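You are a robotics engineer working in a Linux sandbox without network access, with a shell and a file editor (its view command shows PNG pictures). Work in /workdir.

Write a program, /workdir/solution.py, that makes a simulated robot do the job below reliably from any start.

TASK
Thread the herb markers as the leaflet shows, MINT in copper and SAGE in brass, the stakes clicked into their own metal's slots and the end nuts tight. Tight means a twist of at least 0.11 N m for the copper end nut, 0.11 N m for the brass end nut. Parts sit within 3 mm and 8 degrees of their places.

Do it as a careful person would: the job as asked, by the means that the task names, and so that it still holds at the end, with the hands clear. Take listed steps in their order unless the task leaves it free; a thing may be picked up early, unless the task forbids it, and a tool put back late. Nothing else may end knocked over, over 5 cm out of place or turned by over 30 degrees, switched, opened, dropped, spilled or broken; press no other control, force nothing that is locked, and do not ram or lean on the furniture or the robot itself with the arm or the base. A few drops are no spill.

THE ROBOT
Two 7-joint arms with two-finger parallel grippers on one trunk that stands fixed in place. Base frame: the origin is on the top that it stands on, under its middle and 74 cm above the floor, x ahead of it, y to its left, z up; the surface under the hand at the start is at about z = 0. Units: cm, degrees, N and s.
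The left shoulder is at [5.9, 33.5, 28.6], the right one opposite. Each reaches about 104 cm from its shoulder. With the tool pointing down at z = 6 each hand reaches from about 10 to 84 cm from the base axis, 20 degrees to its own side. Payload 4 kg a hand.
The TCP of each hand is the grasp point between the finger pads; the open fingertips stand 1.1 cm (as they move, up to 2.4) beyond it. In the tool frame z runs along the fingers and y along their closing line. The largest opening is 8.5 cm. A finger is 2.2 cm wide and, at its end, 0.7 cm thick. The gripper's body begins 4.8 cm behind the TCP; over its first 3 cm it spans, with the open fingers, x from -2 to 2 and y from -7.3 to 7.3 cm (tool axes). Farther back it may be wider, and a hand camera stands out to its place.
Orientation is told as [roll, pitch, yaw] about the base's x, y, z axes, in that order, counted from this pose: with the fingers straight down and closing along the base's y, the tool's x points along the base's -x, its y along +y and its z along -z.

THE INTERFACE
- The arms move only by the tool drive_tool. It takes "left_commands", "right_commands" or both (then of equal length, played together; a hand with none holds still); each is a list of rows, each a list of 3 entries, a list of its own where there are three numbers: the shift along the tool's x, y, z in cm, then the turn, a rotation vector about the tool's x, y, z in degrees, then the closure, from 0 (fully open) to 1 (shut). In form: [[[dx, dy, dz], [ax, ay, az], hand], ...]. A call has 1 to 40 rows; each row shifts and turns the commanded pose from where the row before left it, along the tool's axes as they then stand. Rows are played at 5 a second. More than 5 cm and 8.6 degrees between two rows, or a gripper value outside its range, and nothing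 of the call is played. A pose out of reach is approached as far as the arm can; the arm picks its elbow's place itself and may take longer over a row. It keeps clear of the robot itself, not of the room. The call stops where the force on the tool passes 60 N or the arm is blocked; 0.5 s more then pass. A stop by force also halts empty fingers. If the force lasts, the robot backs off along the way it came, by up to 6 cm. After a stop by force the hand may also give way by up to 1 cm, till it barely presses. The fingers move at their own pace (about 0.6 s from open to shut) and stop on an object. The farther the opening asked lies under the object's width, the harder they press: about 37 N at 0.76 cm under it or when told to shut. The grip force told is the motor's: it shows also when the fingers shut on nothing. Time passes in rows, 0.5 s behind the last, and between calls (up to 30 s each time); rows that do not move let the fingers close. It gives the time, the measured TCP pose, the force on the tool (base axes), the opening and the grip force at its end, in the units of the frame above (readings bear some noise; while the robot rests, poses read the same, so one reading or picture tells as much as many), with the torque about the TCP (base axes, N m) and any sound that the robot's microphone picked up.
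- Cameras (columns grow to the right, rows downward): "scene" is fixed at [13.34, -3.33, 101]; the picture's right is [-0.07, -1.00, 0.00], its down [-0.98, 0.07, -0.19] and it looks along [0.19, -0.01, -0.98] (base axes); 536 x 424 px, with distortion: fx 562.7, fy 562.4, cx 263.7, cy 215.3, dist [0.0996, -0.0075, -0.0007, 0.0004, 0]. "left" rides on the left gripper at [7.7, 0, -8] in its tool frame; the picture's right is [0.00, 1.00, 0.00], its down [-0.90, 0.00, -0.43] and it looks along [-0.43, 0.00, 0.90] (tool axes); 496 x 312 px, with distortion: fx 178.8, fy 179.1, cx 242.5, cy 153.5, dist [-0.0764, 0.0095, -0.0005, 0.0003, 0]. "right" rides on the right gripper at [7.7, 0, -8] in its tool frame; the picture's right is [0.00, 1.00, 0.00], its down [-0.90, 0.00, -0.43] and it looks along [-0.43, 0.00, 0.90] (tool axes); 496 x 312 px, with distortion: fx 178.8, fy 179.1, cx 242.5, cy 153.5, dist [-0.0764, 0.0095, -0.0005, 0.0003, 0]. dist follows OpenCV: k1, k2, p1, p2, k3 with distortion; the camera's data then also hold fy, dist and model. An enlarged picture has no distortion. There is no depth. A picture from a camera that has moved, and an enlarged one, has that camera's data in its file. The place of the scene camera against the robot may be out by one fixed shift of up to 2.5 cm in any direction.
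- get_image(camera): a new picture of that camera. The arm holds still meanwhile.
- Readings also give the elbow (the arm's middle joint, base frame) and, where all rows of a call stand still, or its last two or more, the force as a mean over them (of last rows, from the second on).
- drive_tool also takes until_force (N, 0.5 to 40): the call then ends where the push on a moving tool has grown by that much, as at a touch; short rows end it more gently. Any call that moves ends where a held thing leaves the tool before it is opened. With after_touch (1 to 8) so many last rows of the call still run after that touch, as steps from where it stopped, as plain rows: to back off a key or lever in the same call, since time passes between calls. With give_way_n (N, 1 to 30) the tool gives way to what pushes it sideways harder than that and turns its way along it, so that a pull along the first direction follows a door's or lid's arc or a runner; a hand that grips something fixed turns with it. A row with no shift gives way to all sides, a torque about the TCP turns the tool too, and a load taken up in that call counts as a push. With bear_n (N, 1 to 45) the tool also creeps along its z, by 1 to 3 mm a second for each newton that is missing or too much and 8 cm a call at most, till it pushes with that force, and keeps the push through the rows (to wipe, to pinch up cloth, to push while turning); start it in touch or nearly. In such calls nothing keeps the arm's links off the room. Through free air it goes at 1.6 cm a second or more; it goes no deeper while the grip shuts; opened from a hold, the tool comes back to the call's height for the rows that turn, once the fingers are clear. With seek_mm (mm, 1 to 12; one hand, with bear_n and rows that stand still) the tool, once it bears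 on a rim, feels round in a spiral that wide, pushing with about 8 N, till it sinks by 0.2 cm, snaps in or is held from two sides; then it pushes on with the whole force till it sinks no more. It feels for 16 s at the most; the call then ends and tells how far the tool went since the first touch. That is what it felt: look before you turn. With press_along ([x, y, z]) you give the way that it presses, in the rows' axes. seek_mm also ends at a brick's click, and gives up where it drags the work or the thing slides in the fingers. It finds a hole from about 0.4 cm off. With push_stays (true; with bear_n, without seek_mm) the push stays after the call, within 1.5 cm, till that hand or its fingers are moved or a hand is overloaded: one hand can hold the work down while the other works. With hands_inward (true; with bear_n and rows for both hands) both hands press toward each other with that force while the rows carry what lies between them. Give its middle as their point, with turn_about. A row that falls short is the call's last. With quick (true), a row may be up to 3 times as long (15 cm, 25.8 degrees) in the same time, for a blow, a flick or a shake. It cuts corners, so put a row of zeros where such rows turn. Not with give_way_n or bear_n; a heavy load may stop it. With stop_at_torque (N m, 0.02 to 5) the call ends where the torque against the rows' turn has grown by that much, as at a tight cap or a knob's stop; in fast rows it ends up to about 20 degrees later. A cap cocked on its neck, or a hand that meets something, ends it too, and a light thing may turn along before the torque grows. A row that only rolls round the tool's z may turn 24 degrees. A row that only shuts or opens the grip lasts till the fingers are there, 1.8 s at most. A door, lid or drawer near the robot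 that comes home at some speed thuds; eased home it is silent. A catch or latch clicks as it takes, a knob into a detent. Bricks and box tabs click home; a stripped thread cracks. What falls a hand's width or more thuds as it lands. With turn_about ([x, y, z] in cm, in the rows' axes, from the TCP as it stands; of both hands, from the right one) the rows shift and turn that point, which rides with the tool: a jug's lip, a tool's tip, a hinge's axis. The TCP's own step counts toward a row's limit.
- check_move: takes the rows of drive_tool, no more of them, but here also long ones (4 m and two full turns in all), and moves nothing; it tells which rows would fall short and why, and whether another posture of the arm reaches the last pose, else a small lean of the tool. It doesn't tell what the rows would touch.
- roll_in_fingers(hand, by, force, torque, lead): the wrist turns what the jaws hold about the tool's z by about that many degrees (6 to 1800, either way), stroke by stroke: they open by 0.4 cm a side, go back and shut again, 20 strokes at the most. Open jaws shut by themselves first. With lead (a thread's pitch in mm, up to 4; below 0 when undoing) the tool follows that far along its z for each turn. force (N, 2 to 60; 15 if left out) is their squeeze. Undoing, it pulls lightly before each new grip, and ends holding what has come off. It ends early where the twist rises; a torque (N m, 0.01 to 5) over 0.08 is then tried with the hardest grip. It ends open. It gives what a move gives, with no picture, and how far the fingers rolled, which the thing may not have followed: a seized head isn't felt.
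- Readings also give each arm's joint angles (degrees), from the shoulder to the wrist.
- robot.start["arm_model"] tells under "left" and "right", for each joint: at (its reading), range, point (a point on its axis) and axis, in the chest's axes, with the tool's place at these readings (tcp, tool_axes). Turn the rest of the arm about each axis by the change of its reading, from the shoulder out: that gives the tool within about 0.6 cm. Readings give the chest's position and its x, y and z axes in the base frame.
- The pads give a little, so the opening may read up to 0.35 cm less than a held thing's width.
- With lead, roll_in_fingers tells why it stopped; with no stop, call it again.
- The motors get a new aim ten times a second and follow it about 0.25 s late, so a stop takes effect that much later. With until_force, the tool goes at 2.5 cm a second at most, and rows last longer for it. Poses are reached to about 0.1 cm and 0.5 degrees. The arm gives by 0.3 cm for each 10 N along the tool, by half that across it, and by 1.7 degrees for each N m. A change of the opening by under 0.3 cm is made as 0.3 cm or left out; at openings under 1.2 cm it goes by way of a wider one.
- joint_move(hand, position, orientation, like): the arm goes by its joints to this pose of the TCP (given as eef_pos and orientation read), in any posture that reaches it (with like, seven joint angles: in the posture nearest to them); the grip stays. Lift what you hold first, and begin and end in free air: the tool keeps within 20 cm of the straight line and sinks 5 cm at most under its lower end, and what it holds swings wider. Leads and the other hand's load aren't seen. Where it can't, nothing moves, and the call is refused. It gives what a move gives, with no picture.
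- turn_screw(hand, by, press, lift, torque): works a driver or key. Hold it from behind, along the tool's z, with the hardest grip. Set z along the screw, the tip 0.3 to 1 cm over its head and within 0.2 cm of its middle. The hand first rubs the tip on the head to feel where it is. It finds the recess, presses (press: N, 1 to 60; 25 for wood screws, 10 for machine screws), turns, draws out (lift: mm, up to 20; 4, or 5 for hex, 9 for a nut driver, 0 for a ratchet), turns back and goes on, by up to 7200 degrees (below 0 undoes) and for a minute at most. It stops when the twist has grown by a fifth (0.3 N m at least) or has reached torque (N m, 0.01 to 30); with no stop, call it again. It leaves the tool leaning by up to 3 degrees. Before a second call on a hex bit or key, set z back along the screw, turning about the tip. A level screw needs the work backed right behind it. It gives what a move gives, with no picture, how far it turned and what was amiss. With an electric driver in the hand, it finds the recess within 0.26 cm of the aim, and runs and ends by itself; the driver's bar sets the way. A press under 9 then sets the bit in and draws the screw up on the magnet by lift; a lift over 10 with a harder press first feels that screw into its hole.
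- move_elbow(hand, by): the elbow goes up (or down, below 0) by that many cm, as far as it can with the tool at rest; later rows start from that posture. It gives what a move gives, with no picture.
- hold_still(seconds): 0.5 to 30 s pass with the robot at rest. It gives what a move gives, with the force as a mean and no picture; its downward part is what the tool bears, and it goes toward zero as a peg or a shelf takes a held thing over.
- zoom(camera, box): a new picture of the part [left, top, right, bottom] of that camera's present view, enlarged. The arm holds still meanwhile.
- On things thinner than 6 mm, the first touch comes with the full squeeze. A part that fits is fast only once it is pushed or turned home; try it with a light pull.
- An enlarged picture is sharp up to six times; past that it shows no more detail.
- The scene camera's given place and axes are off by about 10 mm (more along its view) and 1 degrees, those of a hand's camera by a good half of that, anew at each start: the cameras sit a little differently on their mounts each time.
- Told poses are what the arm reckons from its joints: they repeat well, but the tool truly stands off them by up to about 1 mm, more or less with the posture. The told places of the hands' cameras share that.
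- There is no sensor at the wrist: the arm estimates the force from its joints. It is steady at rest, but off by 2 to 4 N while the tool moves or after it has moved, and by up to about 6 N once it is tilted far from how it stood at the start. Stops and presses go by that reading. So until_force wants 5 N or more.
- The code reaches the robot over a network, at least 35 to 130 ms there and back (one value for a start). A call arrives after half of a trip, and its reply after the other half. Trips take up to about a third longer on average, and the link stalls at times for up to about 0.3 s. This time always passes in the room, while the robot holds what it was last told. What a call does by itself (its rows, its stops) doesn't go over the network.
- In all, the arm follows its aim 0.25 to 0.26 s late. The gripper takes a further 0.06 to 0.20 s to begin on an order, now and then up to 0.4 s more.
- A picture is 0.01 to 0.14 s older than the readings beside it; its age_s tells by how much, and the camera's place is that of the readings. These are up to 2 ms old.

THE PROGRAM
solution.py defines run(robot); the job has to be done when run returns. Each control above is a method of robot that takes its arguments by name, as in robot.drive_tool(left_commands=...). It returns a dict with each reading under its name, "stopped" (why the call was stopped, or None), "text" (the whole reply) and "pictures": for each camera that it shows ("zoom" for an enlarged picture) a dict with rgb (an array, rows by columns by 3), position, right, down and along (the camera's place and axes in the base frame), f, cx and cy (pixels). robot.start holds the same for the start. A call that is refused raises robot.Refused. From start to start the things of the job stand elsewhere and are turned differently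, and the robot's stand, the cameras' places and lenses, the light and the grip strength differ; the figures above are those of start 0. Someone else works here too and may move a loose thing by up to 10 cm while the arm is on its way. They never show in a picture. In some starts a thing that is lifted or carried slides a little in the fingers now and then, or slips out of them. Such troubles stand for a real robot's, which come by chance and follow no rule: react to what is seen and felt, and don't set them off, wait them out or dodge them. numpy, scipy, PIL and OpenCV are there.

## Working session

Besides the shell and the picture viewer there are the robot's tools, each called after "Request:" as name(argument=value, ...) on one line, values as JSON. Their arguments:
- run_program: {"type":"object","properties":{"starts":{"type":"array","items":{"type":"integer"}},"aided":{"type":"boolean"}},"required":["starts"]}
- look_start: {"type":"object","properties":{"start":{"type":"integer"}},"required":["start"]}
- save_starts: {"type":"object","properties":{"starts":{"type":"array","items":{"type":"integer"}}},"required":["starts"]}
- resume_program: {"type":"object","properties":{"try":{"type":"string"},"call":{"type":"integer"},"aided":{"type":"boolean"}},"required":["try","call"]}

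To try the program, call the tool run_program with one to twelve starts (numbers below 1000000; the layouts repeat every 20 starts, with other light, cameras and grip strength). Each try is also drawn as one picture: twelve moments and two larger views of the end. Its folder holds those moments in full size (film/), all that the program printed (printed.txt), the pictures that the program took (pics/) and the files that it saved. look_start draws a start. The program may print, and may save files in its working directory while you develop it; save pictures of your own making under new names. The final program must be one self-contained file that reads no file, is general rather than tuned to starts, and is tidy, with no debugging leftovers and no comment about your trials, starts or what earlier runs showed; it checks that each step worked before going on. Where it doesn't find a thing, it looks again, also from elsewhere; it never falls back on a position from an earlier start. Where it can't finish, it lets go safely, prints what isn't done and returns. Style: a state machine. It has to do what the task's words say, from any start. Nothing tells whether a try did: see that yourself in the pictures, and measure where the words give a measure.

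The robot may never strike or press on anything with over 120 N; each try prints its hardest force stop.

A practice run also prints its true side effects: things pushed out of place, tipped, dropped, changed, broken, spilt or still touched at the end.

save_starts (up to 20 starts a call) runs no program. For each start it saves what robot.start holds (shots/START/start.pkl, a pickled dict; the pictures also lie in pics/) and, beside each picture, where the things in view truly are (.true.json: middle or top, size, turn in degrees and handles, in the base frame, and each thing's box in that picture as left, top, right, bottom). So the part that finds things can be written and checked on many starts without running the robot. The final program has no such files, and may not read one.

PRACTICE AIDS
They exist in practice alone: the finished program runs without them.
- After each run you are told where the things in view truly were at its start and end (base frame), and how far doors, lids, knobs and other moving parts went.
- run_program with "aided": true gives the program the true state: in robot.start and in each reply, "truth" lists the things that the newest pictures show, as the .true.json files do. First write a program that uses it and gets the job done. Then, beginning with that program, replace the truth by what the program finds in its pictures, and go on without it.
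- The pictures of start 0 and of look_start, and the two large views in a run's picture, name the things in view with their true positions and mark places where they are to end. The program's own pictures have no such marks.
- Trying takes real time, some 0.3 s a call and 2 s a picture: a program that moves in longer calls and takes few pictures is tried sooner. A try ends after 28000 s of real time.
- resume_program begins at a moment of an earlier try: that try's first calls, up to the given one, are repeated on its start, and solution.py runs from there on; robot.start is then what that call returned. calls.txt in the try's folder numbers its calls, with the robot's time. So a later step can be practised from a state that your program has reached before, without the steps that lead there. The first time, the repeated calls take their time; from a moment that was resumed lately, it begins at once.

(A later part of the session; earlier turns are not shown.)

```bash
cd /workdir; cat dev/m_job.py
```

```text
# ---------------------------------------------------------------- the job

Step = collections.namedtuple("Step", "metal kind")
STEPS = [Step(metal, None) for metal in WORDS] + [Step(metal, GLASS_BEAD) for metal in WORDS]
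STEPS += [Step(metal, CUBES[WORDS[metal][-layer]]) for layer in (1, 2, 3, 4) for metal in ("brass", "copper")]
STEPS += [Step(metal, NUTS[metal]) for metal in WORDS]

OVERVIEWS = np.array([(30, 23, 0), (30, -23, 0), (31, 0, 0), (21, 12, 0), (21, -12, 0), (43, 14, 0), (43, -14, 0),
                      (24, 34, 0), (24, -38, 0), (42, 34, 0), (42, -38, 0)], float)
CALIBRATION_VIEWS = ((-45, 0, 7), (-135, 0, -7), (-180, 25, 0), (-225, 0, 7), (-90, -20, -7), (0, 20, 0), (45, 0, -7))
OVER_RODS = JIG_TOP + ROD_TIP + 6.5
TOUCH, HARDEST_PUSH = 6.0, 50.0
NUT_TORQUE, NUT_PITCH, NUT_TURNS = 0.17, 0.8, 4.5
TWIST_ALLOWANCE = 1.5
MOST_SETBACKS = 12

State = enum.Enum("State", "SURVEY CALIBRATE NEXT_STEP SEARCH FIND_STAKE PICK_STAKE HAND_OVER INSERT PRESS "
                           "RETAKE FIND_PART PICK_PART SET_DOWN THREAD START_NUT TIGHTEN CHECK SQUARE RECOVER "
                           "WITHDRAW END")


class Hold:
    """What the working hand holds: the thing's pose in the tool frame and its width between the pads."""

    def __init__(self, frame, width):
        self.frame, self.width = frame, width


class Job:
    """A state machine: each state is the method of the same name, which gives the state that follows."""

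    def __init__(self, robot):
        self.rig = Rig(robot)
        self.bench = Bench(self.rig)
        self.steps = list(STEPS)
        self.overviews, self.wide_views = [], list(self.rig.lenses.values())
        self.uncalibrated = list(HANDS)
        self.hand, self.hold, self.spot = HANDS[0], None, None
        self.ways_out = {}
        self.last_seen = self.on_rod = None
        self.placed = self.tight = False
        self.setbacks = self.searches = self.misses = self.checks = 0
        self.failed = State.SURVEY

    def run(self, state=State.SURVEY):
        while state is not State.END:
            try:
                state = getattr(self, state.name.lower())()
            except Setback as setback:
                print(f"{state.name}: {setback}")
                self.setbacks += 1
                self.failed = self.failed if state is State.RECOVER else state
                state = State.END if self.setbacks > MOST_SETBACKS + 3 else State.RECOVER
        for step in self.steps:
            print(f"Not done: {self.describe(step)}")

    @staticmethod
    def describe(step):
        return f"{step.kind.name} on the {step.metal} stake" if step.kind else f"{step.metal} stake in its slot"

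    @property
    def step(self):
        return self.steps[0]

    @property
    def finding(self):
        return State.FIND_PART if self.step.kind else State.FIND_STAKE

    def hand_for(self, place):
        return "left" if place[1] > self.bench.jig[1, 3] / 2 else "right"

    def with_either_hand(self, action):
        """Does something with the working hand; where that cannot reach, the other one takes over."""
        try:
            return action()
        except OutOfReach:
            self.rig.park(self.hand)
            self.hand = OTHER[self.hand]
            return action()

    # --- holding

    def take_hold(self, frame, width):
        self.hold = Hold(frame, width)
        self.rig.loads[self.hand] = np.array([[*frame[:3, 3], 1.3]]) if self.step.kind else stake_balls(frame)

    def end_hold(self):
        self.rig.loads[self.hand], self.hold = NO_LOAD, None

    def held_pose(self):
        return self.rig.tool(self.hand) @ self.hold.frame

    def slipped_out(self):
        return self.rig.gap(self.hand) < 0.55 * self.hold.width

    def check_hold(self):
        if self.slipped_out():
            raise Setback("it has slipped out of the fingers")

    def measure_hold(self, leeway=0.07):
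        """Looks at how a part or a hanging stake sits in the fingers; tells whether it was to be seen."""
        self.check_hold()
        frame, kind = self.held_pose(), self.step.kind
        if kind:
            found = in_fingers(kind, frame, self.rig.look(self.hand, frame[:3, 3], 2.0), leeway)
        else:
            found = hanging_stake(frame, self.rig.look(self.hand, carry(frame, np.outer((-BLADE, 2), Z)), 1.0))
        if found is not None:
            self.take_hold(inverse(self.rig.tool(self.hand)) @ found, self.hold.width)
        return found is not None

    def carry_to(self, goal, posture):
        self.rig.travel(self.hand, goal, posture)
        self.check_hold()

    def routing(self):
        """The state that deals with what is held."""
        if self.misses >= 2:
            return State.SET_DOWN
        if not self.step.kind:
            if angle_between(self.hold.frame[:3, 2], -Z) < 25:
                return State.INSERT
            return State.HAND_OVER if rod_grasps(self.hold.frame) else State.SET_DOWN
        return State.THREAD if readiness(self.step.kind, self.hold.frame, self.hold.width) <= 1 else State.SET_DOWN

    # --- close quarters

    def mark_way_out(self, hand, direction, goal):
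        self.ways_out[hand] = (direction, goal[:3, 3] @ direction)

    def come_out(self, hand):
        """Takes a hand back from close quarters into free air."""
        if hand in self.ways_out:
            (direction, level), here = self.ways_out[hand], self.rig.aims[hand]
            self.rig.go(hand, shifted(here, direction * max(level - here[:3, 3] @ direction, 0)), 2.0)
            del self.ways_out[hand]

    def feel_to(self, hand, goal, step, slack=0.0):
        """A slow move that ends at a touch; tells whether it came within the slack of its goal."""
        arrived = self.rig.glide(hand, goal, step, until_force=TOUCH)
        return arrived or np.linalg.norm(self.rig.tool(hand)[:3, 3] - goal[:3, 3]) < slack

    def pick_up(self, plan, tool):
        """Comes down on a thing as planned and shuts the fingers on it."""
        rig, hand = self.rig, self.hand
        self.mark_way_out(hand, Z, shifted(tool, LIFT * Z))
        rig.go(hand, tool @ pose(place=-2.4 * Z))
        if not self.feel_to(hand, tool, 0.5, 0.2):
            raise Setback("the fingers met something on their way down")
        if not min(plan.width, 1.8) - 0.3 < rig.grip(hand, 0) < plan.width + 0.3:
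            raise Setback("the fingers did not close on it")
        self.take_hold(plan.held, plan.width)

    def close_on_rod(self, hand):
        if abs(self.rig.grip(hand, 0) - ROD_WIDTH) > 0.2:
            raise Setback("the fingers did not close on the rod")

    def seek(self):
        """Feels round for the hole or slot under what the hand holds."""
        rig, hand = self.rig, self.hand
        down = rig.tool(hand)[:3, :3].T @ -Z
        rig.drive(hand, rig.rest_rows(hand, 5), bear_n=8, seek_mm=4, press_along=down.tolist())
        rig.aims[hand] = rig.tool(hand)

    def mark_placed(self):
        """From here on the thing counts as being on its rod or in its slot, till a check shows otherwise."""
        self.placed, self.checks = True, 0
        self.bench.stacks.setdefault(self.step.metal, [])
        self.bench.publish()
        self.mark_way_out(self.hand, Z, pose(place=Z * OVER_RODS))

    def leave_on_rod(self):
        """Lets go of what has been put in its place and lifts the hand off the rod."""
        self.mark_placed()
        self.rig.grip(self.hand, 3.0)
        self.end_hold()
        self.come_out(self.hand)
        return State.CHECK

    # --- looking

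    def check_jig(self):
        """Looks at the jig, so that the next moves go by where it stands now."""
        moved = self.bench.track_jig(self.rig.look(self.hand, carry(self.bench.jig, JIG_CORNERS), 1.0))
        if moved is None:
            moved = self.bench.track_jig(self.rig.look_round(self.hand))
        if moved is None or moved > 1.5:
            raise Setback("the jig is not where it was")

    def overview(self, middle):
        hand = "left" if middle[1] >= 0 else "right"
        tool = self.rig.viewpoint(middle, 45, 0, 11)
        self.rig.park(OTHER[hand])
        if self.rig.posture(hand, [tool])[0] is None or self.rig.hand_room(hand, tool)[0] < 2:
            tool = self.rig.take_vantage(hand, middle, 40, 11)[0]
        else:
            self.rig.travel(hand, tool)
        corners = grid((-21, 21), (-30, 30), [0.0]) @ turn(Z, heading(tool[:3, 0])).T
        return hand, self.rig.look(hand, middle + corners)

    def look_in_stereo(self, points, spare, shunned=()):
        second = self.with_either_hand(
            lambda: self.rig.take_vantage(self.hand, np.mean(points, axis=0), 21, 0, (-7, 7), shunned))[1]
        views = [self.rig.look(self.hand, points, spare)]
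        self.rig.go(self.hand, second)
        return views + [self.rig.look(self.hand, points, spare)]

    # --- states: getting to know the bench

    def survey(self):
        for middle in OVERVIEWS[len(self.overviews):max(len(self.overviews) + 1, 3)]:
            hand, view = self.overview(middle)
            self.overviews.append(view)
            self.wide_views.append(self.rig.look_round(hand))
        self.bench.find_fixtures(self.overviews, self.wide_views)
        return State.CALIBRATE

    def calibrate(self):
        rig, bench, hand, views = self.rig, self.bench, self.uncalibrated[0], []
        rig.park(OTHER[hand])
        rig.screens = bench.leaflet
        for yaw, lean, aside in CALIBRATION_VIEWS:
            tool = rig.viewpoint(bench.jig[:3, 3], 20, yaw + 15 * rig.arms[hand].side + 20 * self.setbacks, lean, aside)
            if len(views) < 6 and rig.hand_room(hand, tool)[0] > 2 and rig.posture(hand, [tool])[0] is not None:
                rig.travel(hand, tool)
                views.append(rig.look(hand, carry(bench.jig, JIG_CORNERS), 1.5))
        jig = settle_eye(views, bench.jig)
        if jig is None:
            bench.track_jig(self.overview(bench.jig[:3, 3] * (1, 1, 0))[1])
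            raise Setback("the views of the jig do not agree")
        self.uncalibrated.pop(0)
        bench.jig = copper_first(jig, views)
        bench.publish()
        if self.uncalibrated:
            return State.CALIBRATE
        bench.find_surroundings(self.overviews, self.wide_views)
        for view, middle in zip(self.overviews, OVERVIEWS):
            view.screens += rig.screens
            bench.take_in(view, middle, ON_RAILS)
        return State.NEXT_STEP

    def next_step(self):
        self.setbacks = self.searches = self.misses = 0
        self.last_seen, self.placed, self.tight = None, False, False
        return self.finding if self.steps else State.WITHDRAW

    def search(self):
        """Takes another overview, beginning where the thing was last seen."""
        middles = list(OVERVIEWS)
        if self.last_seen is not None:
            last = np.clip(self.last_seen, (20, -36, 0), (44, 32, 0))
            middles = [last] + sorted(middles, key=lambda middle: np.linalg.norm(middle - last))
        if self.searches >= len(middles):
            print(f"Nothing is to be found for: {self.describe(self.step)}")
            return State.WITHDRAW
        middle, self.searches = middles[self.searches], self.searches + 1
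        view = self.overview(middle)[1]
        if view.frames(carry(self.bench.jig, JIG_CORNERS)).all():
            self.bench.track_jig(view)
        self.bench.track_boards(view)
        self.bench.take_in(view, middle, 1.5)
        return self.finding

    # --- states: the stakes

    def find_stake(self):
        metal, bench = self.step.metal, self.bench
        if metal not in bench.stakes:
            return State.SEARCH
        guess = bench.stakes[metal]
        self.hand, self.last_seen = self.hand_for(guess[:3, 3]), guess[:3, 3]
        crosswise = [pose(downward(heading(guess[:3, 2]) + yaw)) for yaw in (90, -90)]
        bench.note_stake(metal, locate_stake(metal, guess, self.look_in_stereo(carry(guess, STAKE_ENDS), 2.0, crosswise)))
        return State.PICK_STAKE if metal in bench.stakes else State.SEARCH

    def pick_stake(self):
        rig, metal = self.rig, self.step.metal
        stake, self.searches = self.bench.stakes[metal], 0
        plan = self.with_either_hand(lambda: plan_stake_grasp(rig, self.hand, metal, stake))
        rig.grip(self.hand, plan.opening)
        rig.travel(self.hand, plan.hover, plan.posture)
        view = rig.look(self.hand, carry(stake, np.outer((-BLADE, 4), Z)), 1.0)
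        seen, share = fit(STAKE, stake, [view], (0.3, 0.3, 0.02, 0.01, 0.01, 1), (0.3, 0.2, 0.1, 0.05), np.eye(3))
        if share < 0.4:
            raise Setback("the stake is not where it was")
        self.pick_up(plan, seen @ inverse(stake) @ plan.tool)
        self.bench.note_stake(metal, None)
        self.come_out(self.hand)
        return self.routing()

    def hand_over(self):
        """The other hand takes the stake's rod end on, so that it can hold the stake upright."""
        rig, giver, taker = self.rig, self.hand, OTHER[self.hand]
        self.check_hold()
        rig.park(taker)
        self.misses += 1
        giving, posture, grasp = plan_hand_over(rig, giver, self.hold.frame)
        self.carry_to(giving, posture)
        rig.grip(taker, 3.0)
        guess = self.held_pose()
        (before, _), posture = rig.choose(taker, [(0, [guess @ grasp @ pose(place=-9 * Z), guess @ grasp])])
        rig.travel(taker, before, posture)
        self.check_hold()
        stake = offered_stake(guess, rig.look(giver, carry(guess, np.outer((-BLADE, 2), Z)), 1.5),
                              rig.look(taker, carry(guess, STAKE_ENDS), 2.5))
        if stake is None:
            raise Setback("the stake is not to be seen between the fingers")
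        self.take_hold(inverse(rig.tool(giver)) @ stake, self.hold.width)
        if turn_between(stake, guess) > 25:
            return self.routing()
        tool = stake @ grasp
        rig.go(taker, tool @ pose(place=-7.5 * Z))
        self.mark_way_out(taker, -tool[:3, 2], before)
        if not self.feel_to(taker, tool, 0.5, 0.7):
            raise Setback("the fingers met something on their way to the rod")
        self.close_on_rod(taker)
        self.end_hold()
        self.hand, self.misses, frame = taker, 0, inverse(rig.tool(taker)) @ stake
        self.take_hold(shifted(frame, -frame[1, 3] * Y), ROD_WIDTH)
        del self.ways_out[taker]
        self.mark_way_out(giver, -giving[:3, 2], giving @ pose(place=-APPROACH * Z))
        rig.grip(giver, 3.5)
        self.come_out(giver)
        return State.INSERT

    def insert(self):
        rig, bench, hand, metal = self.rig, self.bench, self.hand, self.step.metal
        rig.park(OTHER[hand])
        self.measure_hold()

        def tool_for(yaw, height):
            return bench.seat(metal) @ pose(turn(Z, yaw), Z * height) @ inverse(self.hold.frame)

        options = [(0, [tool_for(yaw, height) for height in (BLADE + 3.5, -0.6)], yaw) for yaw in (0, 180)]
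        tools, posture, yaw = rig.choose(hand, [option for option in options
                                                if rig.hand_room(hand, option[1], load=NO_LOAD).min() > 0.5])
        self.carry_to(tools[0], posture)
        self.check_jig()
        self.measure_hold()
        self.mark_way_out(hand, Z, tools[0])
        self.misses += 1
        rig.go(hand, tool_for(yaw, BLADE + 1.2))
        self.measure_hold()
        rig.go(hand, tool_for(yaw, BLADE + 0.6))
        rig.sounds = ""
        if not self.feel_to(hand, tool_for(yaw, BLADE - 1.2), 0.2):
            self.seek()
        self.check_hold()
        if self.held_pose()[2, 3] - JIG_TOP > BLADE - 0.9:
            raise Setback("the blade did not find the slot")
        return State.PRESS

    def press(self):
        """Slides the blade down its slot and pushes till it clicks."""
        rig, hand = self.rig, self.hand
        self.mark_placed()
        spare = self.held_pose()[2, 3] - JIG_TOP - 0.7
        if spare > 0 and not self.feel_to(hand, shifted(rig.aims[hand], -spare * Z), 0.5, 0.3):
            self.seek()
        aim = rig.aims[hand]
        for _ in range(30):
            clicked, aim = "snap" in rig.sounds or "click" in rig.sounds, shifted(aim, -0.3 * Z)
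            rig.glide(hand, aim, 0.15)
            if clicked or rig.state["stopped"] or rig.force(hand)[2] > HARDEST_PUSH:
                break
            rig.aims[hand] = aim
        if not rig.state["stopped"]:
            rig.aims[hand] = aim
            rig.glide(hand, rig.tool(hand))
        return self.leave_on_rod()

    def retake(self):
        """Takes hold of the rod of a stake that stands in its slot but is not home."""
        self.misses += 1
        height = self.on_rod[2, 3] + ROD_TIP + PALM + 0.6
        self.come_round(heading(self.bench.jig[:3, 0]) + np.array([0, 180]), height, [])
        self.close_on_rod(self.hand)
        self.take_hold(inverse(self.rig.tool(self.hand)) @ self.on_rod, ROD_WIDTH)
        self.rig.sounds = ""
        return State.PRESS

    # --- states: the small parts

    def find_part(self):
        spot = self.bench.likeliest(self.step.kind, self.searches / 3)
        if spot is None:
            return State.SEARCH
        self.spot, self.hand = spot, self.hand_for(spot.place)
        if spot.kind:
            return State.PICK_PART
        spot.looks.append(self.rig.tool(self.hand))
        views = self.look_in_stereo([spot.place], 2.0, spot.looks[:-1])
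        spot.looks[-1] = views[0].tool
        self.bench.identify(spot, views)
        if spot.kind is None and not self.searches:
            self.last_seen = spot.place
            return State.SEARCH
        return State.FIND_PART

    def pick_part(self):
        rig, spot, kind = self.rig, self.spot, self.step.kind
        self.last_seen, self.searches, plans = spot.place, 0, []
        for hand in (self.hand, OTHER[self.hand]):
            if not plans or plans[0][0].cost > 11:
                rig.park(OTHER[hand])
                plans += [(plan, hand) for plan in [plan_grasp(rig, hand, spot)] if plan]
        spot.kind, spot.looks = None, []
        if not plans:
            raise Setback(f"there is no way to grasp the {kind.name}")
        plan, hand = min(plans, key=lambda pair: pair[0].cost)
        self.hand = hand
        spot.grasps.append(plan.tool)
        rig.park(OTHER[hand])
        rig.grip(hand, plan.opening)
        rig.travel(hand, plan.hover, plan.posture)
        seen = follow(kind, spot.frame, rig.look(hand, spot.place, 2.2))
        if seen is None:
            raise Setback(f"the {kind.name} is not where it was")
        tool = (seen @ inverse(spot.frame) if kind.letter else pose(place=seen[:3, 3] - spot.place)) @ plan.tool
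        self.pick_up(plan, tool)
        self.bench.remove(spot)
        self.measure_hold(0.4)
        self.come_out(hand)
        return self.routing()

    def put_down(self):
        rig, hand, kind = self.rig, self.hand, self.step.kind
        for _ in range(3):
            held = self.hold.frame
            (above, tool), posture = plan_set_down(rig, self.bench, hand, kind, held, self.hold.width)
            self.carry_to(above, posture)
            if kind:
                self.measure_hold()
            if np.linalg.norm((held - self.hold.frame)[:3, 3]) < 0.15 and turn_between(held, self.hold.frame) < 6:
                break
        self.mark_way_out(hand, Z, above)
        rig.go(hand, shifted(tool, 2 * Z))
        self.lower_and_let_go(tool)

    def lower_and_let_go(self, tool):
        rig, hand = self.rig, self.hand
        self.feel_to(hand, tool, 0.4)
        self.last_seen = self.held_pose()[:3, 3]
        if not self.step.kind:
            self.bench.note_stake(self.step.metal, self.held_pose())
        self.mark_way_out(hand, Z, shifted(rig.aims[hand], LIFT * Z))
        rig.grip(hand, self.hold.width + 1.4)
        self.end_hold()
        self.come_out(hand)

    def set_down(self):
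        """Puts the thing on the table, to take it anew with a better grasp."""
        self.put_down()
        kind, self.misses = self.step.kind, 0
        if kind:
            self.bench.add(Spot(self.last_seen, turn(Z, kind.hue)[:2, 0] * kind.strength))
        self.setbacks += 0.5
        return self.finding if self.setbacks < MOST_SETBACKS else State.WITHDRAW

    def thread(self):
        rig, bench, hand, (metal, kind) = self.rig, self.bench, self.hand, self.step
        rig.park(OTHER[hand])

        def tool_for(yaw, bottom):
            part = bench.seat(metal) @ pose(turn(Z, yaw + TWIST_ALLOWANCE), Z * (bottom + kind.half))
            return part @ inverse(kind.righted(self.hold.frame, -Z))

        def lowest():
            return max(bench.stack_height(metal) + 0.1, ROD_TIP + PALM + 0.35 - self.hold.frame[2, 3] - kind.half)

        def sunk():
            return JIG_TOP + ROD_TIP + kind.half - self.held_pose()[2, 3]

        options = []
        for yaw in range(0, 360, 90 if kind.letter else 30):
            tools = [tool_for(yaw, bottom) for bottom in (ROD_TIP + 3, lowest())]
            room = rig.hand_room(hand, tools, 3.0, but=(metal,), load=NO_LOAD).min()
            cost = max(2 - room, 0) if room > 0.3 else np.inf
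            if kind.shape is NUT:
                posture = rig.posture(hand, tools)[0]
                cost += np.inf if posture is None else 4 - rig.arms[hand].wrist_room(posture) / 90
            options.append((cost, tools, yaw))
        tools, posture, yaw = rig.choose(hand, options)
        self.carry_to(tools[0], posture)
        self.check_jig()
        self.measure_hold()
        if self.routing() is not State.THREAD:
            return self.routing()
        self.mark_way_out(hand, Z, tools[0])
        self.misses += 1
        rig.go(hand, tool_for(yaw, ROD_TIP + 0.5))
        self.feel_to(hand, tool_for(yaw, ROD_TIP - 1.2), 0.2)
        least, most = (0.2, 0.8) if kind.shape is NUT else (0.9, np.inf)
        if sunk() < least:
            self.seek()
        self.check_hold()
        if not least <= sunk() <= most:
            raise Setback(f"the {kind.name} did not find the rod")
        if kind.shape is NUT:
            return State.START_NUT
        self.feel_to(hand, shifted(rig.aims[hand], Z * (lowest() - ROD_TIP + sunk())), 0.5)
        return self.leave_on_rod()

    def start_nut(self):
        """Gives the nut its first turn without letting go of it."""
        rig, hand = self.rig, self.hand
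        self.mark_placed()
        down = rig.tool(hand)[:3, :3].T @ -Z
        count = int(np.clip((rig.arms[hand].wrist_room(rig.joints(hand)) - 15) // 8, 1, 40))
        rig.drive(hand, [[[0.0] * 3, (8 * down).tolist(), 1.0]] * count, turn_about=self.hold.frame[:3, 3].tolist(),
                  bear_n=5, press_along=down.tolist())
        rig.aims[hand] = rig.tool(hand)
        return self.leave_on_rod()

    def come_round(self, yaws, height, twists):
        """Lowers the open fingers round the top part of the stack, at a yaw from which the hand can twist so far."""
        rig, hand, metal, options = self.rig, self.hand, self.step.metal, []
        place = self.bench.seat(metal)[:2, 3]
        for yaw in yaws:
            tools = [pose(downward(yaw), (*place, OVER_RODS))]
            tools += [pose(downward(yaw + twist), (*place, height)) for twist in (0, *twists)]
            if rig.hand_room(hand, tools, 3.4, but=(metal,)).min() > 0.3:
                options.append((0, tools))
        (above, around, *_), posture = rig.choose(hand, options)
        rig.grip(hand, 3.4)
        rig.travel(hand, above, posture)
        self.check_jig()
        around[:2, 3] = self.bench.seat(metal)[:2, 3]
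        self.mark_way_out(hand, Z, above)
        if not self.feel_to(hand, around, 0.5, 0.3):
            raise Setback("the fingers met something on their way down the stake")

    def tighten(self):
        """Screws the nut down. If it seems tight before it has had its turns, it is tried once more."""
        rig, hand = self.rig, self.hand
        self.misses += 1
        height = JIG_TOP + self.bench.stack_height(self.step.metal) + 0.6 + fingertip(1.7)
        self.come_round(range(0, 360, 30), height, (-45, 45))
        turned = 0
        for _ in range(8):
            rig.glide(hand, shifted(rig.aims[hand], (height - rig.aims[hand][2, 3]) * Z))
            reply = rig.call("roll_in_fingers", hand=hand, by=480, force=15, torque=NUT_TORQUE, lead=NUT_PITCH)
            rig.aims[hand] = rig.tool(hand)
            turned += reply["fingers rolled"]
            if "torque asked" in str(reply["stopped"]) and (turned > 360 * NUT_TURNS or reply["fingers rolled"] < 45):
                self.tight = True
                return self.leave_on_rod()
        raise Setback("the nut does not come tight")

    def square(self):
        """Turns the top cube square to the jig."""
        rig, hand, cube = self.rig, self.hand, self.on_rod
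        self.misses += 1
        twist = wrap(heading(self.bench.jig[:3, 0]) + TWIST_ALLOWANCE - heading(cube[:3, 0]), 90)
        height = max(cube[2, 3] + fingertip(1.8) - 0.5, JIG_TOP + ROD_TIP + PALM + 0.35)
        self.come_round(heading(cube[:3, 0]) + np.arange(0, 360, 90), height, [twist])
        rig.grip(hand, 1.6)
        rig.go(hand, rig.aims[hand] @ pose(turn(Z, -twist)))
        return self.leave_on_rod()

    def check(self):
        """Looks, from another side each time, whether the thing sits in its place."""
        rig, bench, hand, (metal, kind) = self.rig, self.bench, self.hand, self.step
        self.checks += 1
        in_stack = pose(place=Z * (bench.stack_height(metal) + kind.half if kind else 0))
        here, aside = rig.aims[hand], rig.aims[hand] @ pose(place=6 * X)
        if self.checks == 1 and rig.line_room(hand, here, aside) > 1.5 and rig.posture(hand, [here, aside])[0] is not None:
            rig.go(hand, aside)
        else:
            rig.take_vantage(hand, (bench.seat(metal) @ in_stack)[:3, 3] + Z, 24, -25, shunned=[here])
        bench.track_jig(rig.look(hand, carry(bench.jig, JIG_CORNERS), 1.0))
        place = bench.seat(metal) @ in_stack
        view = rig.look(hand, place[:3, 3], 2.5)
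        view.screens = [screen for screen in view.screens if screen not in rig.things.get(metal, [])]
        self.on_rod = on_axis(kind, place, view)
        if self.on_rod is not None and kind in NUTS.values() and not self.tight:
            return State.TIGHTEN
        if self.on_rod is None or abs(self.on_rod[2, 3] - place[2, 3]) > 0.25:
            if self.checks < 4:
                return State.CHECK
            if self.on_rod is not None and self.misses < 4 and (self.tight or not kind):
                return State.TIGHTEN if kind else State.RETAKE
            self.placed = self.tight = False
            if not kind:
                bench.stacks.pop(metal, None)
                bench.publish()
            raise Setback(f"not to be seen: {self.describe(self.step)}")
        askew = abs(wrap(heading(self.on_rod[:3, 0]) - heading(place[:3, 0]) - 1, 90))
        if kind and kind.letter and askew > 3.5 and self.misses < 4:
            return State.SQUARE
        if kind:
            bench.stacks[metal].append(kind)
            bench.publish()
        self.steps.pop(0)
        return State.NEXT_STEP

    # --- states: when something has gone wrong, and the end

    def recover(self):
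        rig = self.rig
        if self.hold and (self.placed or self.slipped_out()):
            self.last_seen, self.searches = self.held_pose()[:3, 3], 0
            self.end_hold()
            if self.failed in (State.INSERT, State.THREAD) and self.hand in self.ways_out:
                self.mark_placed()
        for hand in list(self.ways_out):
            rig.aims[hand] = rig.tool(hand)
            if rig.gap(hand) < 2.4 and not (self.hold and self.hand == hand):
                rig.grip(hand, 2.8)
            self.come_out(hand)
        if self.setbacks >= MOST_SETBACKS or not self.steps:
            return State.WITHDRAW
        if self.uncalibrated:
            return self.failed
        if self.hold:
            return self.routing()
        if self.placed:
            self.checks = max(self.checks, 1)
            return State.CHECK
        return State.SEARCH

    def withdraw(self):
        """Puts down what is still held and takes both hands clear."""
        if self.hold and self.failed is State.WITHDRAW:
            lowest = place_balls(self.rig.aims[self.hand], self.rig.loads[self.hand])[..., 2].min()
            self.lower_and_let_go(shifted(self.rig.aims[self.hand], (0.9 - lowest) * Z))
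        elif self.hold:
            self.put_down()
        for hand in HANDS:
            self.rig.park(hand)
        return State.END


def run(robot):
    Job(robot).run()
```

```bash
cd /workdir; cat dev/k_bench.py dev/i_survey.py
```

```text
# ---------------------------------------------------------------- what is known of the bench

WORKSPACE = [TABLE, Block.between((-50, 55, 0), (100, 90, 150))]
UNKNOWN = Block.between((10, -70, 0), (70, 70, 20))


class Spot:
    """Something bead-sized. Its kind and pose are known once it has been looked at closely."""

    def __init__(self, place, tint, contrast=1.0):
        self.place, self.tint, self.faintness = place, tint, max(1 - contrast / 0.3, 0)
        self.kind = self.frame = None
        self.looks, self.grasps = [], []

    def doubt(self, kind):
        """How unlikely it is that a closer look will show this kind of part."""
        return kind.unlike(self.tint) + 1.5 * self.faintness + 1.2 * len(self.looks)

    def block(self):
        if self.kind is None:
            return Block(pose(place=self.place), (0, 0, 0), 1.35)
        if self.kind.letter:
            return Block(self.frame, (0.8, 0.8, 0.8), 0.25)
        return Block(self.frame, (0, 0, self.kind.half - 0.5), self.kind.radius + 0.15)


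class Bench:
    """The things on the table; it tells the rig what is in the way of its arms and cameras."""

    def __init__(self, rig):
        self.rig, self.jig, self.leaflet, self.back_wall, self.cloths = rig, None, [], [], []
        self.boards, self.stakes, self.stacks, self.spots = {}, {}, {}, []
        rig.things = {"workspace": WORKSPACE, "unknown": [UNKNOWN]}

    def seat(self, metal):
        return self.jig @ pose(place=(SLOT_OFFSET if metal == "copper" else -SLOT_OFFSET, 0, 0))

    def stack_height(self, metal):
        return COLLAR + sum(2 * kind.half for kind in self.stacks[metal])

    def board_blocks(self, spare=0.0):
        return [Block.between((-x - spare, -y - spare, -5), (x + spare, y + spare, 0), self.boards[side])
                for side, (x, y) in BOARD_HALVES.items()]

    def publish(self):
        rails = [Block.between((x - 0.7, -1.3, 0), (x + 0.7, 8.7, 1.9), self.boards["right"]) for x in (4.5, -5.0)]
        jig = [Block.between((-8.15, -3.35, -JIG_TOP), (8.15, 3.35, 0), self.jig),
               Block.between((-9, -4.7, -JIG_TOP), (9, 4.7, 0.6 - JIG_TOP), self.jig)]
        things = {"workspace": WORKSPACE + self.back_wall, "boards": self.board_blocks(0.25), "rails": rails,
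                  "jig": jig, "leaflet": self.leaflet, "cloths": self.cloths, **{spot: [spot.block()] for spot in self.spots}}
        for metal, frame in self.stakes.items():
            things[metal] = [Block.between((-0.7, -0.1, -BLADE), (0.7, 0.1, 0), frame, 0.2),
                             Block.between((0, 0, 0), (0, 0, ROD_TIP), frame, 0.45), Block(frame @ pose(place=Z * 0.6), (0, 0, 0), 1.2)]
        for metal in self.stacks:
            things[metal] = [Block.between((0, 0, 0), (0, 0, ROD_TIP - 0.2), self.seat(metal), 0.3),
                             Block.between((-1, -1, 0), (1, 1, self.stack_height(metal)), self.seat(metal))]
        self.rig.things = things
        self.rig.screens = [Block.between((-7.9, -3.1, -JIG_TOP), (7.9, 3.1, -0.15), self.jig), *self.leaflet,
                            *(block for metal in self.stacks for block in things[metal])]

    def edge_distance(self, points):
        """How far points lie outside the nearer board, seen from above."""
        flat = np.asarray(points) * (1, 1, 0) - 2.5 * Z
        return np.min([block.distance(flat) for block in self.board_blocks()], axis=0)

    def floors(self, point):
        """The heights of what a part at this place may lie on."""
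        if point[2] > JIG_TOP:
            return [JIG_TOP]
        outside = self.edge_distance(point)
        return [0.0] if outside > 1.7 else [BOARD_TOP] if outside < -0.6 else [0.0, BOARD_TOP]

    # --- taking in pictures

    def find_fixtures(self, overviews, wide_views):
        jig, share = find_level(JIG, overviews, (8, -35), (60, 35), JIG_TOP, np.arange(0, 180, 3))
        if share < 0.65:
            raise Setback("the jig is not to be seen")
        self.jig = copper_first(jig, overviews)
        if not self.find_surroundings(overviews, wide_views):
            raise Setback("a board or the leaflet is not to be seen")

    def find_surroundings(self, overviews, wide_views):
        """Finds the boards, the leaflet and the cloths; tells whether they were to be seen."""
        boards = {side: find_board(side, overviews) for side in HANDS}
        leaflet, contrast = find_leaflet(wide_views)
        if min(share for _, share in boards.values()) < 0.6 or contrast < 0.08:
            return False
        self.boards = {side: frame for side, (frame, _) in boards.items()}
        self.leaflet = [Block.between((0, -21, 0), (20, 21, 30.6), leaflet, 0.5)]
        self.back_wall = [Block.between((leaflet[0, 3] + 18, -150, 0), (150, 150, 150))]
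        self.publish()
        self.cloths = [Heaps(overviews + wide_views, self.rig.screens + self.board_blocks())]
        self.publish()
        return True

    def track_jig(self, view):
        """Follows the jig in a new picture; gives how far a corner of it has moved."""
        jig, share = fit(JIG, self.jig, [view], (0.3, 0.3, 0.001, 0.001, 0.001, 1), (0.25, 0.12, 0.06, 0.04))
        if share < JIG_MATCH:
            jig, share = find_level(JIG, [view], self.jig[:2, 3] - 22, self.jig[:2, 3] + 22, JIG_TOP, np.arange(0, 180, 3))
            if share < 0.5:
                return None
            jig = copper_first(jig, [view])
        moved = np.linalg.norm(carry(jig, JIG_CORNERS) - carry(self.jig, JIG_CORNERS), axis=1).max()
        self.jig = jig
        self.publish()
        return moved

    def track_boards(self, view):
        for side, (x, y) in BOARD_HALVES.items():
            if view.shows(carry(self.boards[side], grid((-x, 0, x), (-y, 0, y), [0]))).mean() > 0.7:
                frame, share = find_board(side, [view])
                if share > 0.7:
                    self.boards[side] = frame

    def note_stake(self, metal, frame):
        """Takes down where a loose stake lies; with no pose, its place is not known any more."""
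        self.stakes.pop(metal, None)
        if frame is not None:
            self.stakes[metal] = frame
        self.publish()

    def take_in(self, view, middle, stake_height):
        """Brings the loose things up to date from an overview round a place."""
        low, high = np.maximum(middle[:2] - 32, LOW), np.minimum(middle[:2] + 32, HIGH)
        for metal in (metal for metal in WORDS if metal not in self.stacks):
            known, found = self.stakes.get(metal), stake_in(view, metal, low, high, stake_height)
            if known is None:
                self.note_stake(metal, found)
            elif found is None:
                self.note_stake(metal, None if view.shows(carry(known, STAKE_LINE)).all() else known)
            elif np.abs(carry(found, STAKE_ENDS) - carry(known, STAKE_ENDS)).max() > 2:
                self.note_stake(metal, found)
        solid = self.rig.blocks(but=("workspace", "boards", *self.spots))
        fresh = []
        for place, colour, contrast in spots_in(view, low, high, 1.6):
            floor = max(self.floors(place))
            place = place + (view.place - place) * (floor + 1.2 - place[2]) / (view.place[2] - place[2]) - 0.3 * Z
            if min(block.distance(place + 0.6 * Z) for block in solid) > 0.45:
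                fresh.append(Spot(place, tint_of(colour), contrast))
        for place, colour, _ in spots_in(view, self.jig[:2, 3] - 12, self.jig[:2, 3] + 12, JIG_TOP + 0.9):
            x, y, _ = np.abs(carry(inverse(self.jig), place))
            if x < 7.5 and y < 2.8 and np.hypot(x - SLOT_OFFSET, y) > 1.7:
                fresh.append(Spot(place, tint_of(colour), 0.0))
        kept = []
        for spot in self.spots:
            twins = [new for new in fresh if np.linalg.norm(new.place - spot.place) < 1.3]
            slanted = angle_between(view.place - spot.place, Z) > 24
            if twins and np.linalg.norm(twins[0].tint - spot.tint) < 0.25:
                fresh = [new for new in fresh if new not in twins]
                spot.faintness = min(spot.faintness, twins[0].faintness)
                kept.append(spot)
            elif not view.shows(spot.place + grid((-2, 0, 2), (-2, 0, 2), [0])).all():
                kept.append(spot)
            elif slanted and np.linalg.norm(tint_at([view], spot.place + 0.3 * Z) - spot.tint) < 0.3:
                kept.append(spot)
        lying = [block for metal in self.stakes for block in self.rig.things[metal]]
        self.spots = [spot for spot in kept + fresh if all(block.distance(spot.place + Z) > 1.5 for block in lying)]
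        self.publish()

    def likeliest(self, kind, patience):
        """The spot to try for a kind of part; with more patience, less likely ones are looked at, and more often."""
        known = [spot for spot in self.spots if spot.kind is kind]
        if known:
            return min(known, key=lambda spot: len(spot.grasps))
        open_spots = [spot for spot in self.spots if spot.kind is None and spot.doubt(kind) < 2.3 + patience]
        return min(open_spots, key=lambda spot: spot.doubt(kind), default=None)

    def identify(self, spot, views):
        floors = self.floors(spot.place)
        found = recognise(views, spot.place, spot.tint, floors)
        if found:
            spot.kind, frame, level = found
            depth = spot.kind.depth(frame[2, :3])
            if level:
                frame[2, 3] = min(floors, key=lambda floor: abs(floor + depth - frame[2, 3] - 0.1)) + depth
            spot.frame, spot.place = spot.kind.righted(frame, Z), frame[:3, 3]
            self.spots = [other for other in self.spots if other is spot or np.linalg.norm(other.place - spot.place) > 2.0]
            self.publish()

    def add(self, spot):
        self.spots.append(spot)
        self.publish()

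    def remove(self, spot):
        self.spots = [other for other in self.spots if other is not spot]
        self.publish()

    def free_places(self, near):
        """Places where a part can be put down and picked up again from straight above, with their costs."""
        places = grid(np.arange(14, 50, 2.0), np.arange(-42, 43, 2.0), [0.0])
        outside = self.edge_distance(places)
        places[outside < 0, 2] = BOARD_TOP
        room = np.min([block.distance(places + Z) for block in self.rig.blocks(but=("workspace", "boards"))], axis=0)
        from_jig = self.rig.things["jig"][0].distance(places + Z)
        from_arms = np.min([np.linalg.norm((places - arm.shoulder)[:, :2], axis=1) for arm in self.rig.arms.values()], axis=0)
        costs = np.linalg.norm((places - near)[:, :2], axis=1) / 25 + np.maximum(5 - room, 0) / 2 + np.maximum(9 - from_jig, 0) / 3
        costs += np.maximum(3.5 - np.abs(outside), 0) / 2 + np.maximum(14 - TRUNK[1].distance(places + Z), 0) / 4
        costs[(room < 2.6) | (np.abs(outside) < 2.2) | (from_arms < 28)] = np.inf
        chosen = []
        while len(chosen) < 24 and np.isfinite(costs.min()):
            chosen.append((costs.min(), places[costs.argmin()]))
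            costs[np.linalg.norm(places - chosen[-1][1], axis=1) < 4.5] = np.inf
        return chosen


# ---------------------------------------------------------------- surveying the table

LOW, HIGH = np.array([4.0, -62.0]), np.array([62.0, 56.0])
BOARD_TOP, RIM = 0.8, 0.55
BOARD_HALVES = {"left": (9.0, 11.0), "right": (11.0, 10.0)}


def find_level(shape, views, low, high, height, yaws):
    """The level pose of a flat outline that fits best in any of the views, and how well it fits."""
    found = []
    for view in views:
        guess = search_plane(shape, [view], low, high, height, turn(Z, yaws), 0.17)[0]
        frame, share = fit(shape, guess, [view], (1, 1, 0.4, 0.01, 0.01, 3), (0.3, 0.2, 0.2))
        found.append((pose(frame[:3, :3], (*frame[:2, 3], height)),
                      share * view.shows(carry(frame, shape.edges[:, :3])).mean()))
    return max(found, key=lambda pair: pair[1])


def find_board(side, views):
    half_x, half_y = BOARD_HALVES[side]
    shape = Shape([rectangle(half_x - inset, half_y - inset, step=0.8) for inset in (0, RIM)])
    low, high = ((5, -5), (60, 55)) if side == "left" else ((5, -55), (60, 5))
    return find_level(shape, views, low, high, BOARD_TOP, np.arange(-12, 12.1, 1))


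def find_leaflet(views):
    """The leaflet's frame: the middle of its foot, with z up its sloping face. It is whiter than what borders it."""
    foot, up = np.linspace(-20.3, 20.3, 16), np.linspace(1, 9, 6)
    inside = np.vstack([grid([0], foot, [0.5]), grid([0], (-20.6, 20.6), up)])
    outside = np.vstack([grid([-0.35], foot, [-0.6]), grid([0], (-21.7, 21.7), up)])
    places = grid(np.arange(25, 66, 0.5), np.arange(-25, 25.1, 0.75), [0.0])
    best = (-np.inf, None)
    whiteness = [np.dstack([np.log(v.smooth.min(axis=2) + 8), 1.5 * np.log((v.smooth[..., 2] + 8) / (v.smooth[..., 0] + 8))])
                 for v in views]
    for yaw in np.arange(-8, 8.1, 2):
        rotation = turn(Z, yaw) @ turn(Y, 30)
        inner, outer = (places[:, None] + points @ rotation.T for points in (inside, outside))
        scores = sum((np.clip((view.colours(inner, white) - view.colours(outer, white)).min(axis=-1), -0.1, 0.25)
                      * view.shows(inner)).mean(axis=1) for view, white in zip(views, whiteness)) / len(views)
        best = max(best, (scores.max(), pose(rotation, places[scores.argmax()])), key=lambda pair: pair[0])
    return best[::-1]


def chroma(rgb):
    return (rgb + 4) / (rgb + 4).sum(axis=-1, keepdims=True)


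class Heaps:
    """Crumpled cloths: large patches unlike the table in colour, taken to rise from their edges."""

    CELL, SLOPE, TOP = 0.5, 1.2, 11.0

    def __init__(self, views, known):
        votes = 0
        self.corner = HIGH + 12
        for view in views:
            above = from_above(view, LOW - 12, self.corner, 0.0, self.CELL)
            free = above.seen & ~np.any([block.hides(view.place, above.plane) for block in known], axis=0)
            colour = chroma(above.rgb)
            odd = np.linalg.norm(colour - np.median(colour[free], axis=0), axis=-1) > 0.13
            votes = votes + free * np.where(odd, 1.0, -1.0)
        cloth = ndimage.binary_opening(ndimage.binary_closing(votes > 0, iterations=1), np.ones((7, 7)))
        cloth = ndimage.distance_transform_edt(ndimage.distance_transform_edt(~cloth) <= 4) > 4
        cloth[0, 0] = True
        self.outside = self.CELL * (ndimage.distance_transform_edt(~cloth) - ndimage.distance_transform_edt(cloth))

    def distance(self, points):
        cells = np.clip(np.round((self.corner - points[..., :2]) / self.CELL), 0, np.array(self.outside.shape) - 1)
        outside = self.outside[tuple(np.moveaxis(cells.astype(int), -1, 0))]
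        return np.maximum((self.SLOPE * outside + points[..., 2] - 1.5) / np.hypot(self.SLOPE, 1), points[..., 2] - self.TOP)


def spots_in(view, low, high, height, cell=0.15):
    """Places, colours and contrasts of bead-sized patches that stand out from what lies round them."""
    above = from_above(view, low, high, height, cell)
    light = np.log(cv2.GaussianBlur(above.rgb, (0, 0), 0.1 / cell) + 10)
    mean = light.mean(axis=2, keepdims=True)
    features = np.concatenate([2.0 * (light - mean), 0.8 * mean], axis=2)
    inner, reach = cv2.GaussianBlur(features, (0, 0), 0.25 / cell), int(2.1 / cell)
    wide = np.pad(inner, ((reach, reach), (reach, reach), (0, 0)), mode="edge")
    rows, columns = inner.shape[:2]
    offsets = np.round(reach * (1 + turn(Z, np.arange(0, 360, 7.5)) @ X)[:, :2]).astype(int)
    unlike = np.min([((inner - wide[v:v + rows, u:u + columns]) ** 2).sum(axis=2) for u, v in offsets], axis=0)
    contrast = cv2.GaussianBlur(np.sqrt(unlike), (0, 0), 0.5 / cell)
    contrast *= ndimage.binary_erosion(above.seen, iterations=int(1 / cell))
    peaks = (contrast == ndimage.maximum_filter(contrast, int(2.4 / cell))) & (contrast > 0.12)
    disc = grid(*[np.arange(-4, 5)] * 2)
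    disc = disc[np.abs(np.hypot(*disc.T) - 3.5) < 1] * 0.15 / cell
    return [(above.plane[v, u], np.median(sample(above.rgb, (disc + (u, v))[None])[0], axis=0), contrast[v, u])
            for v, u in np.argwhere(peaks)]
```

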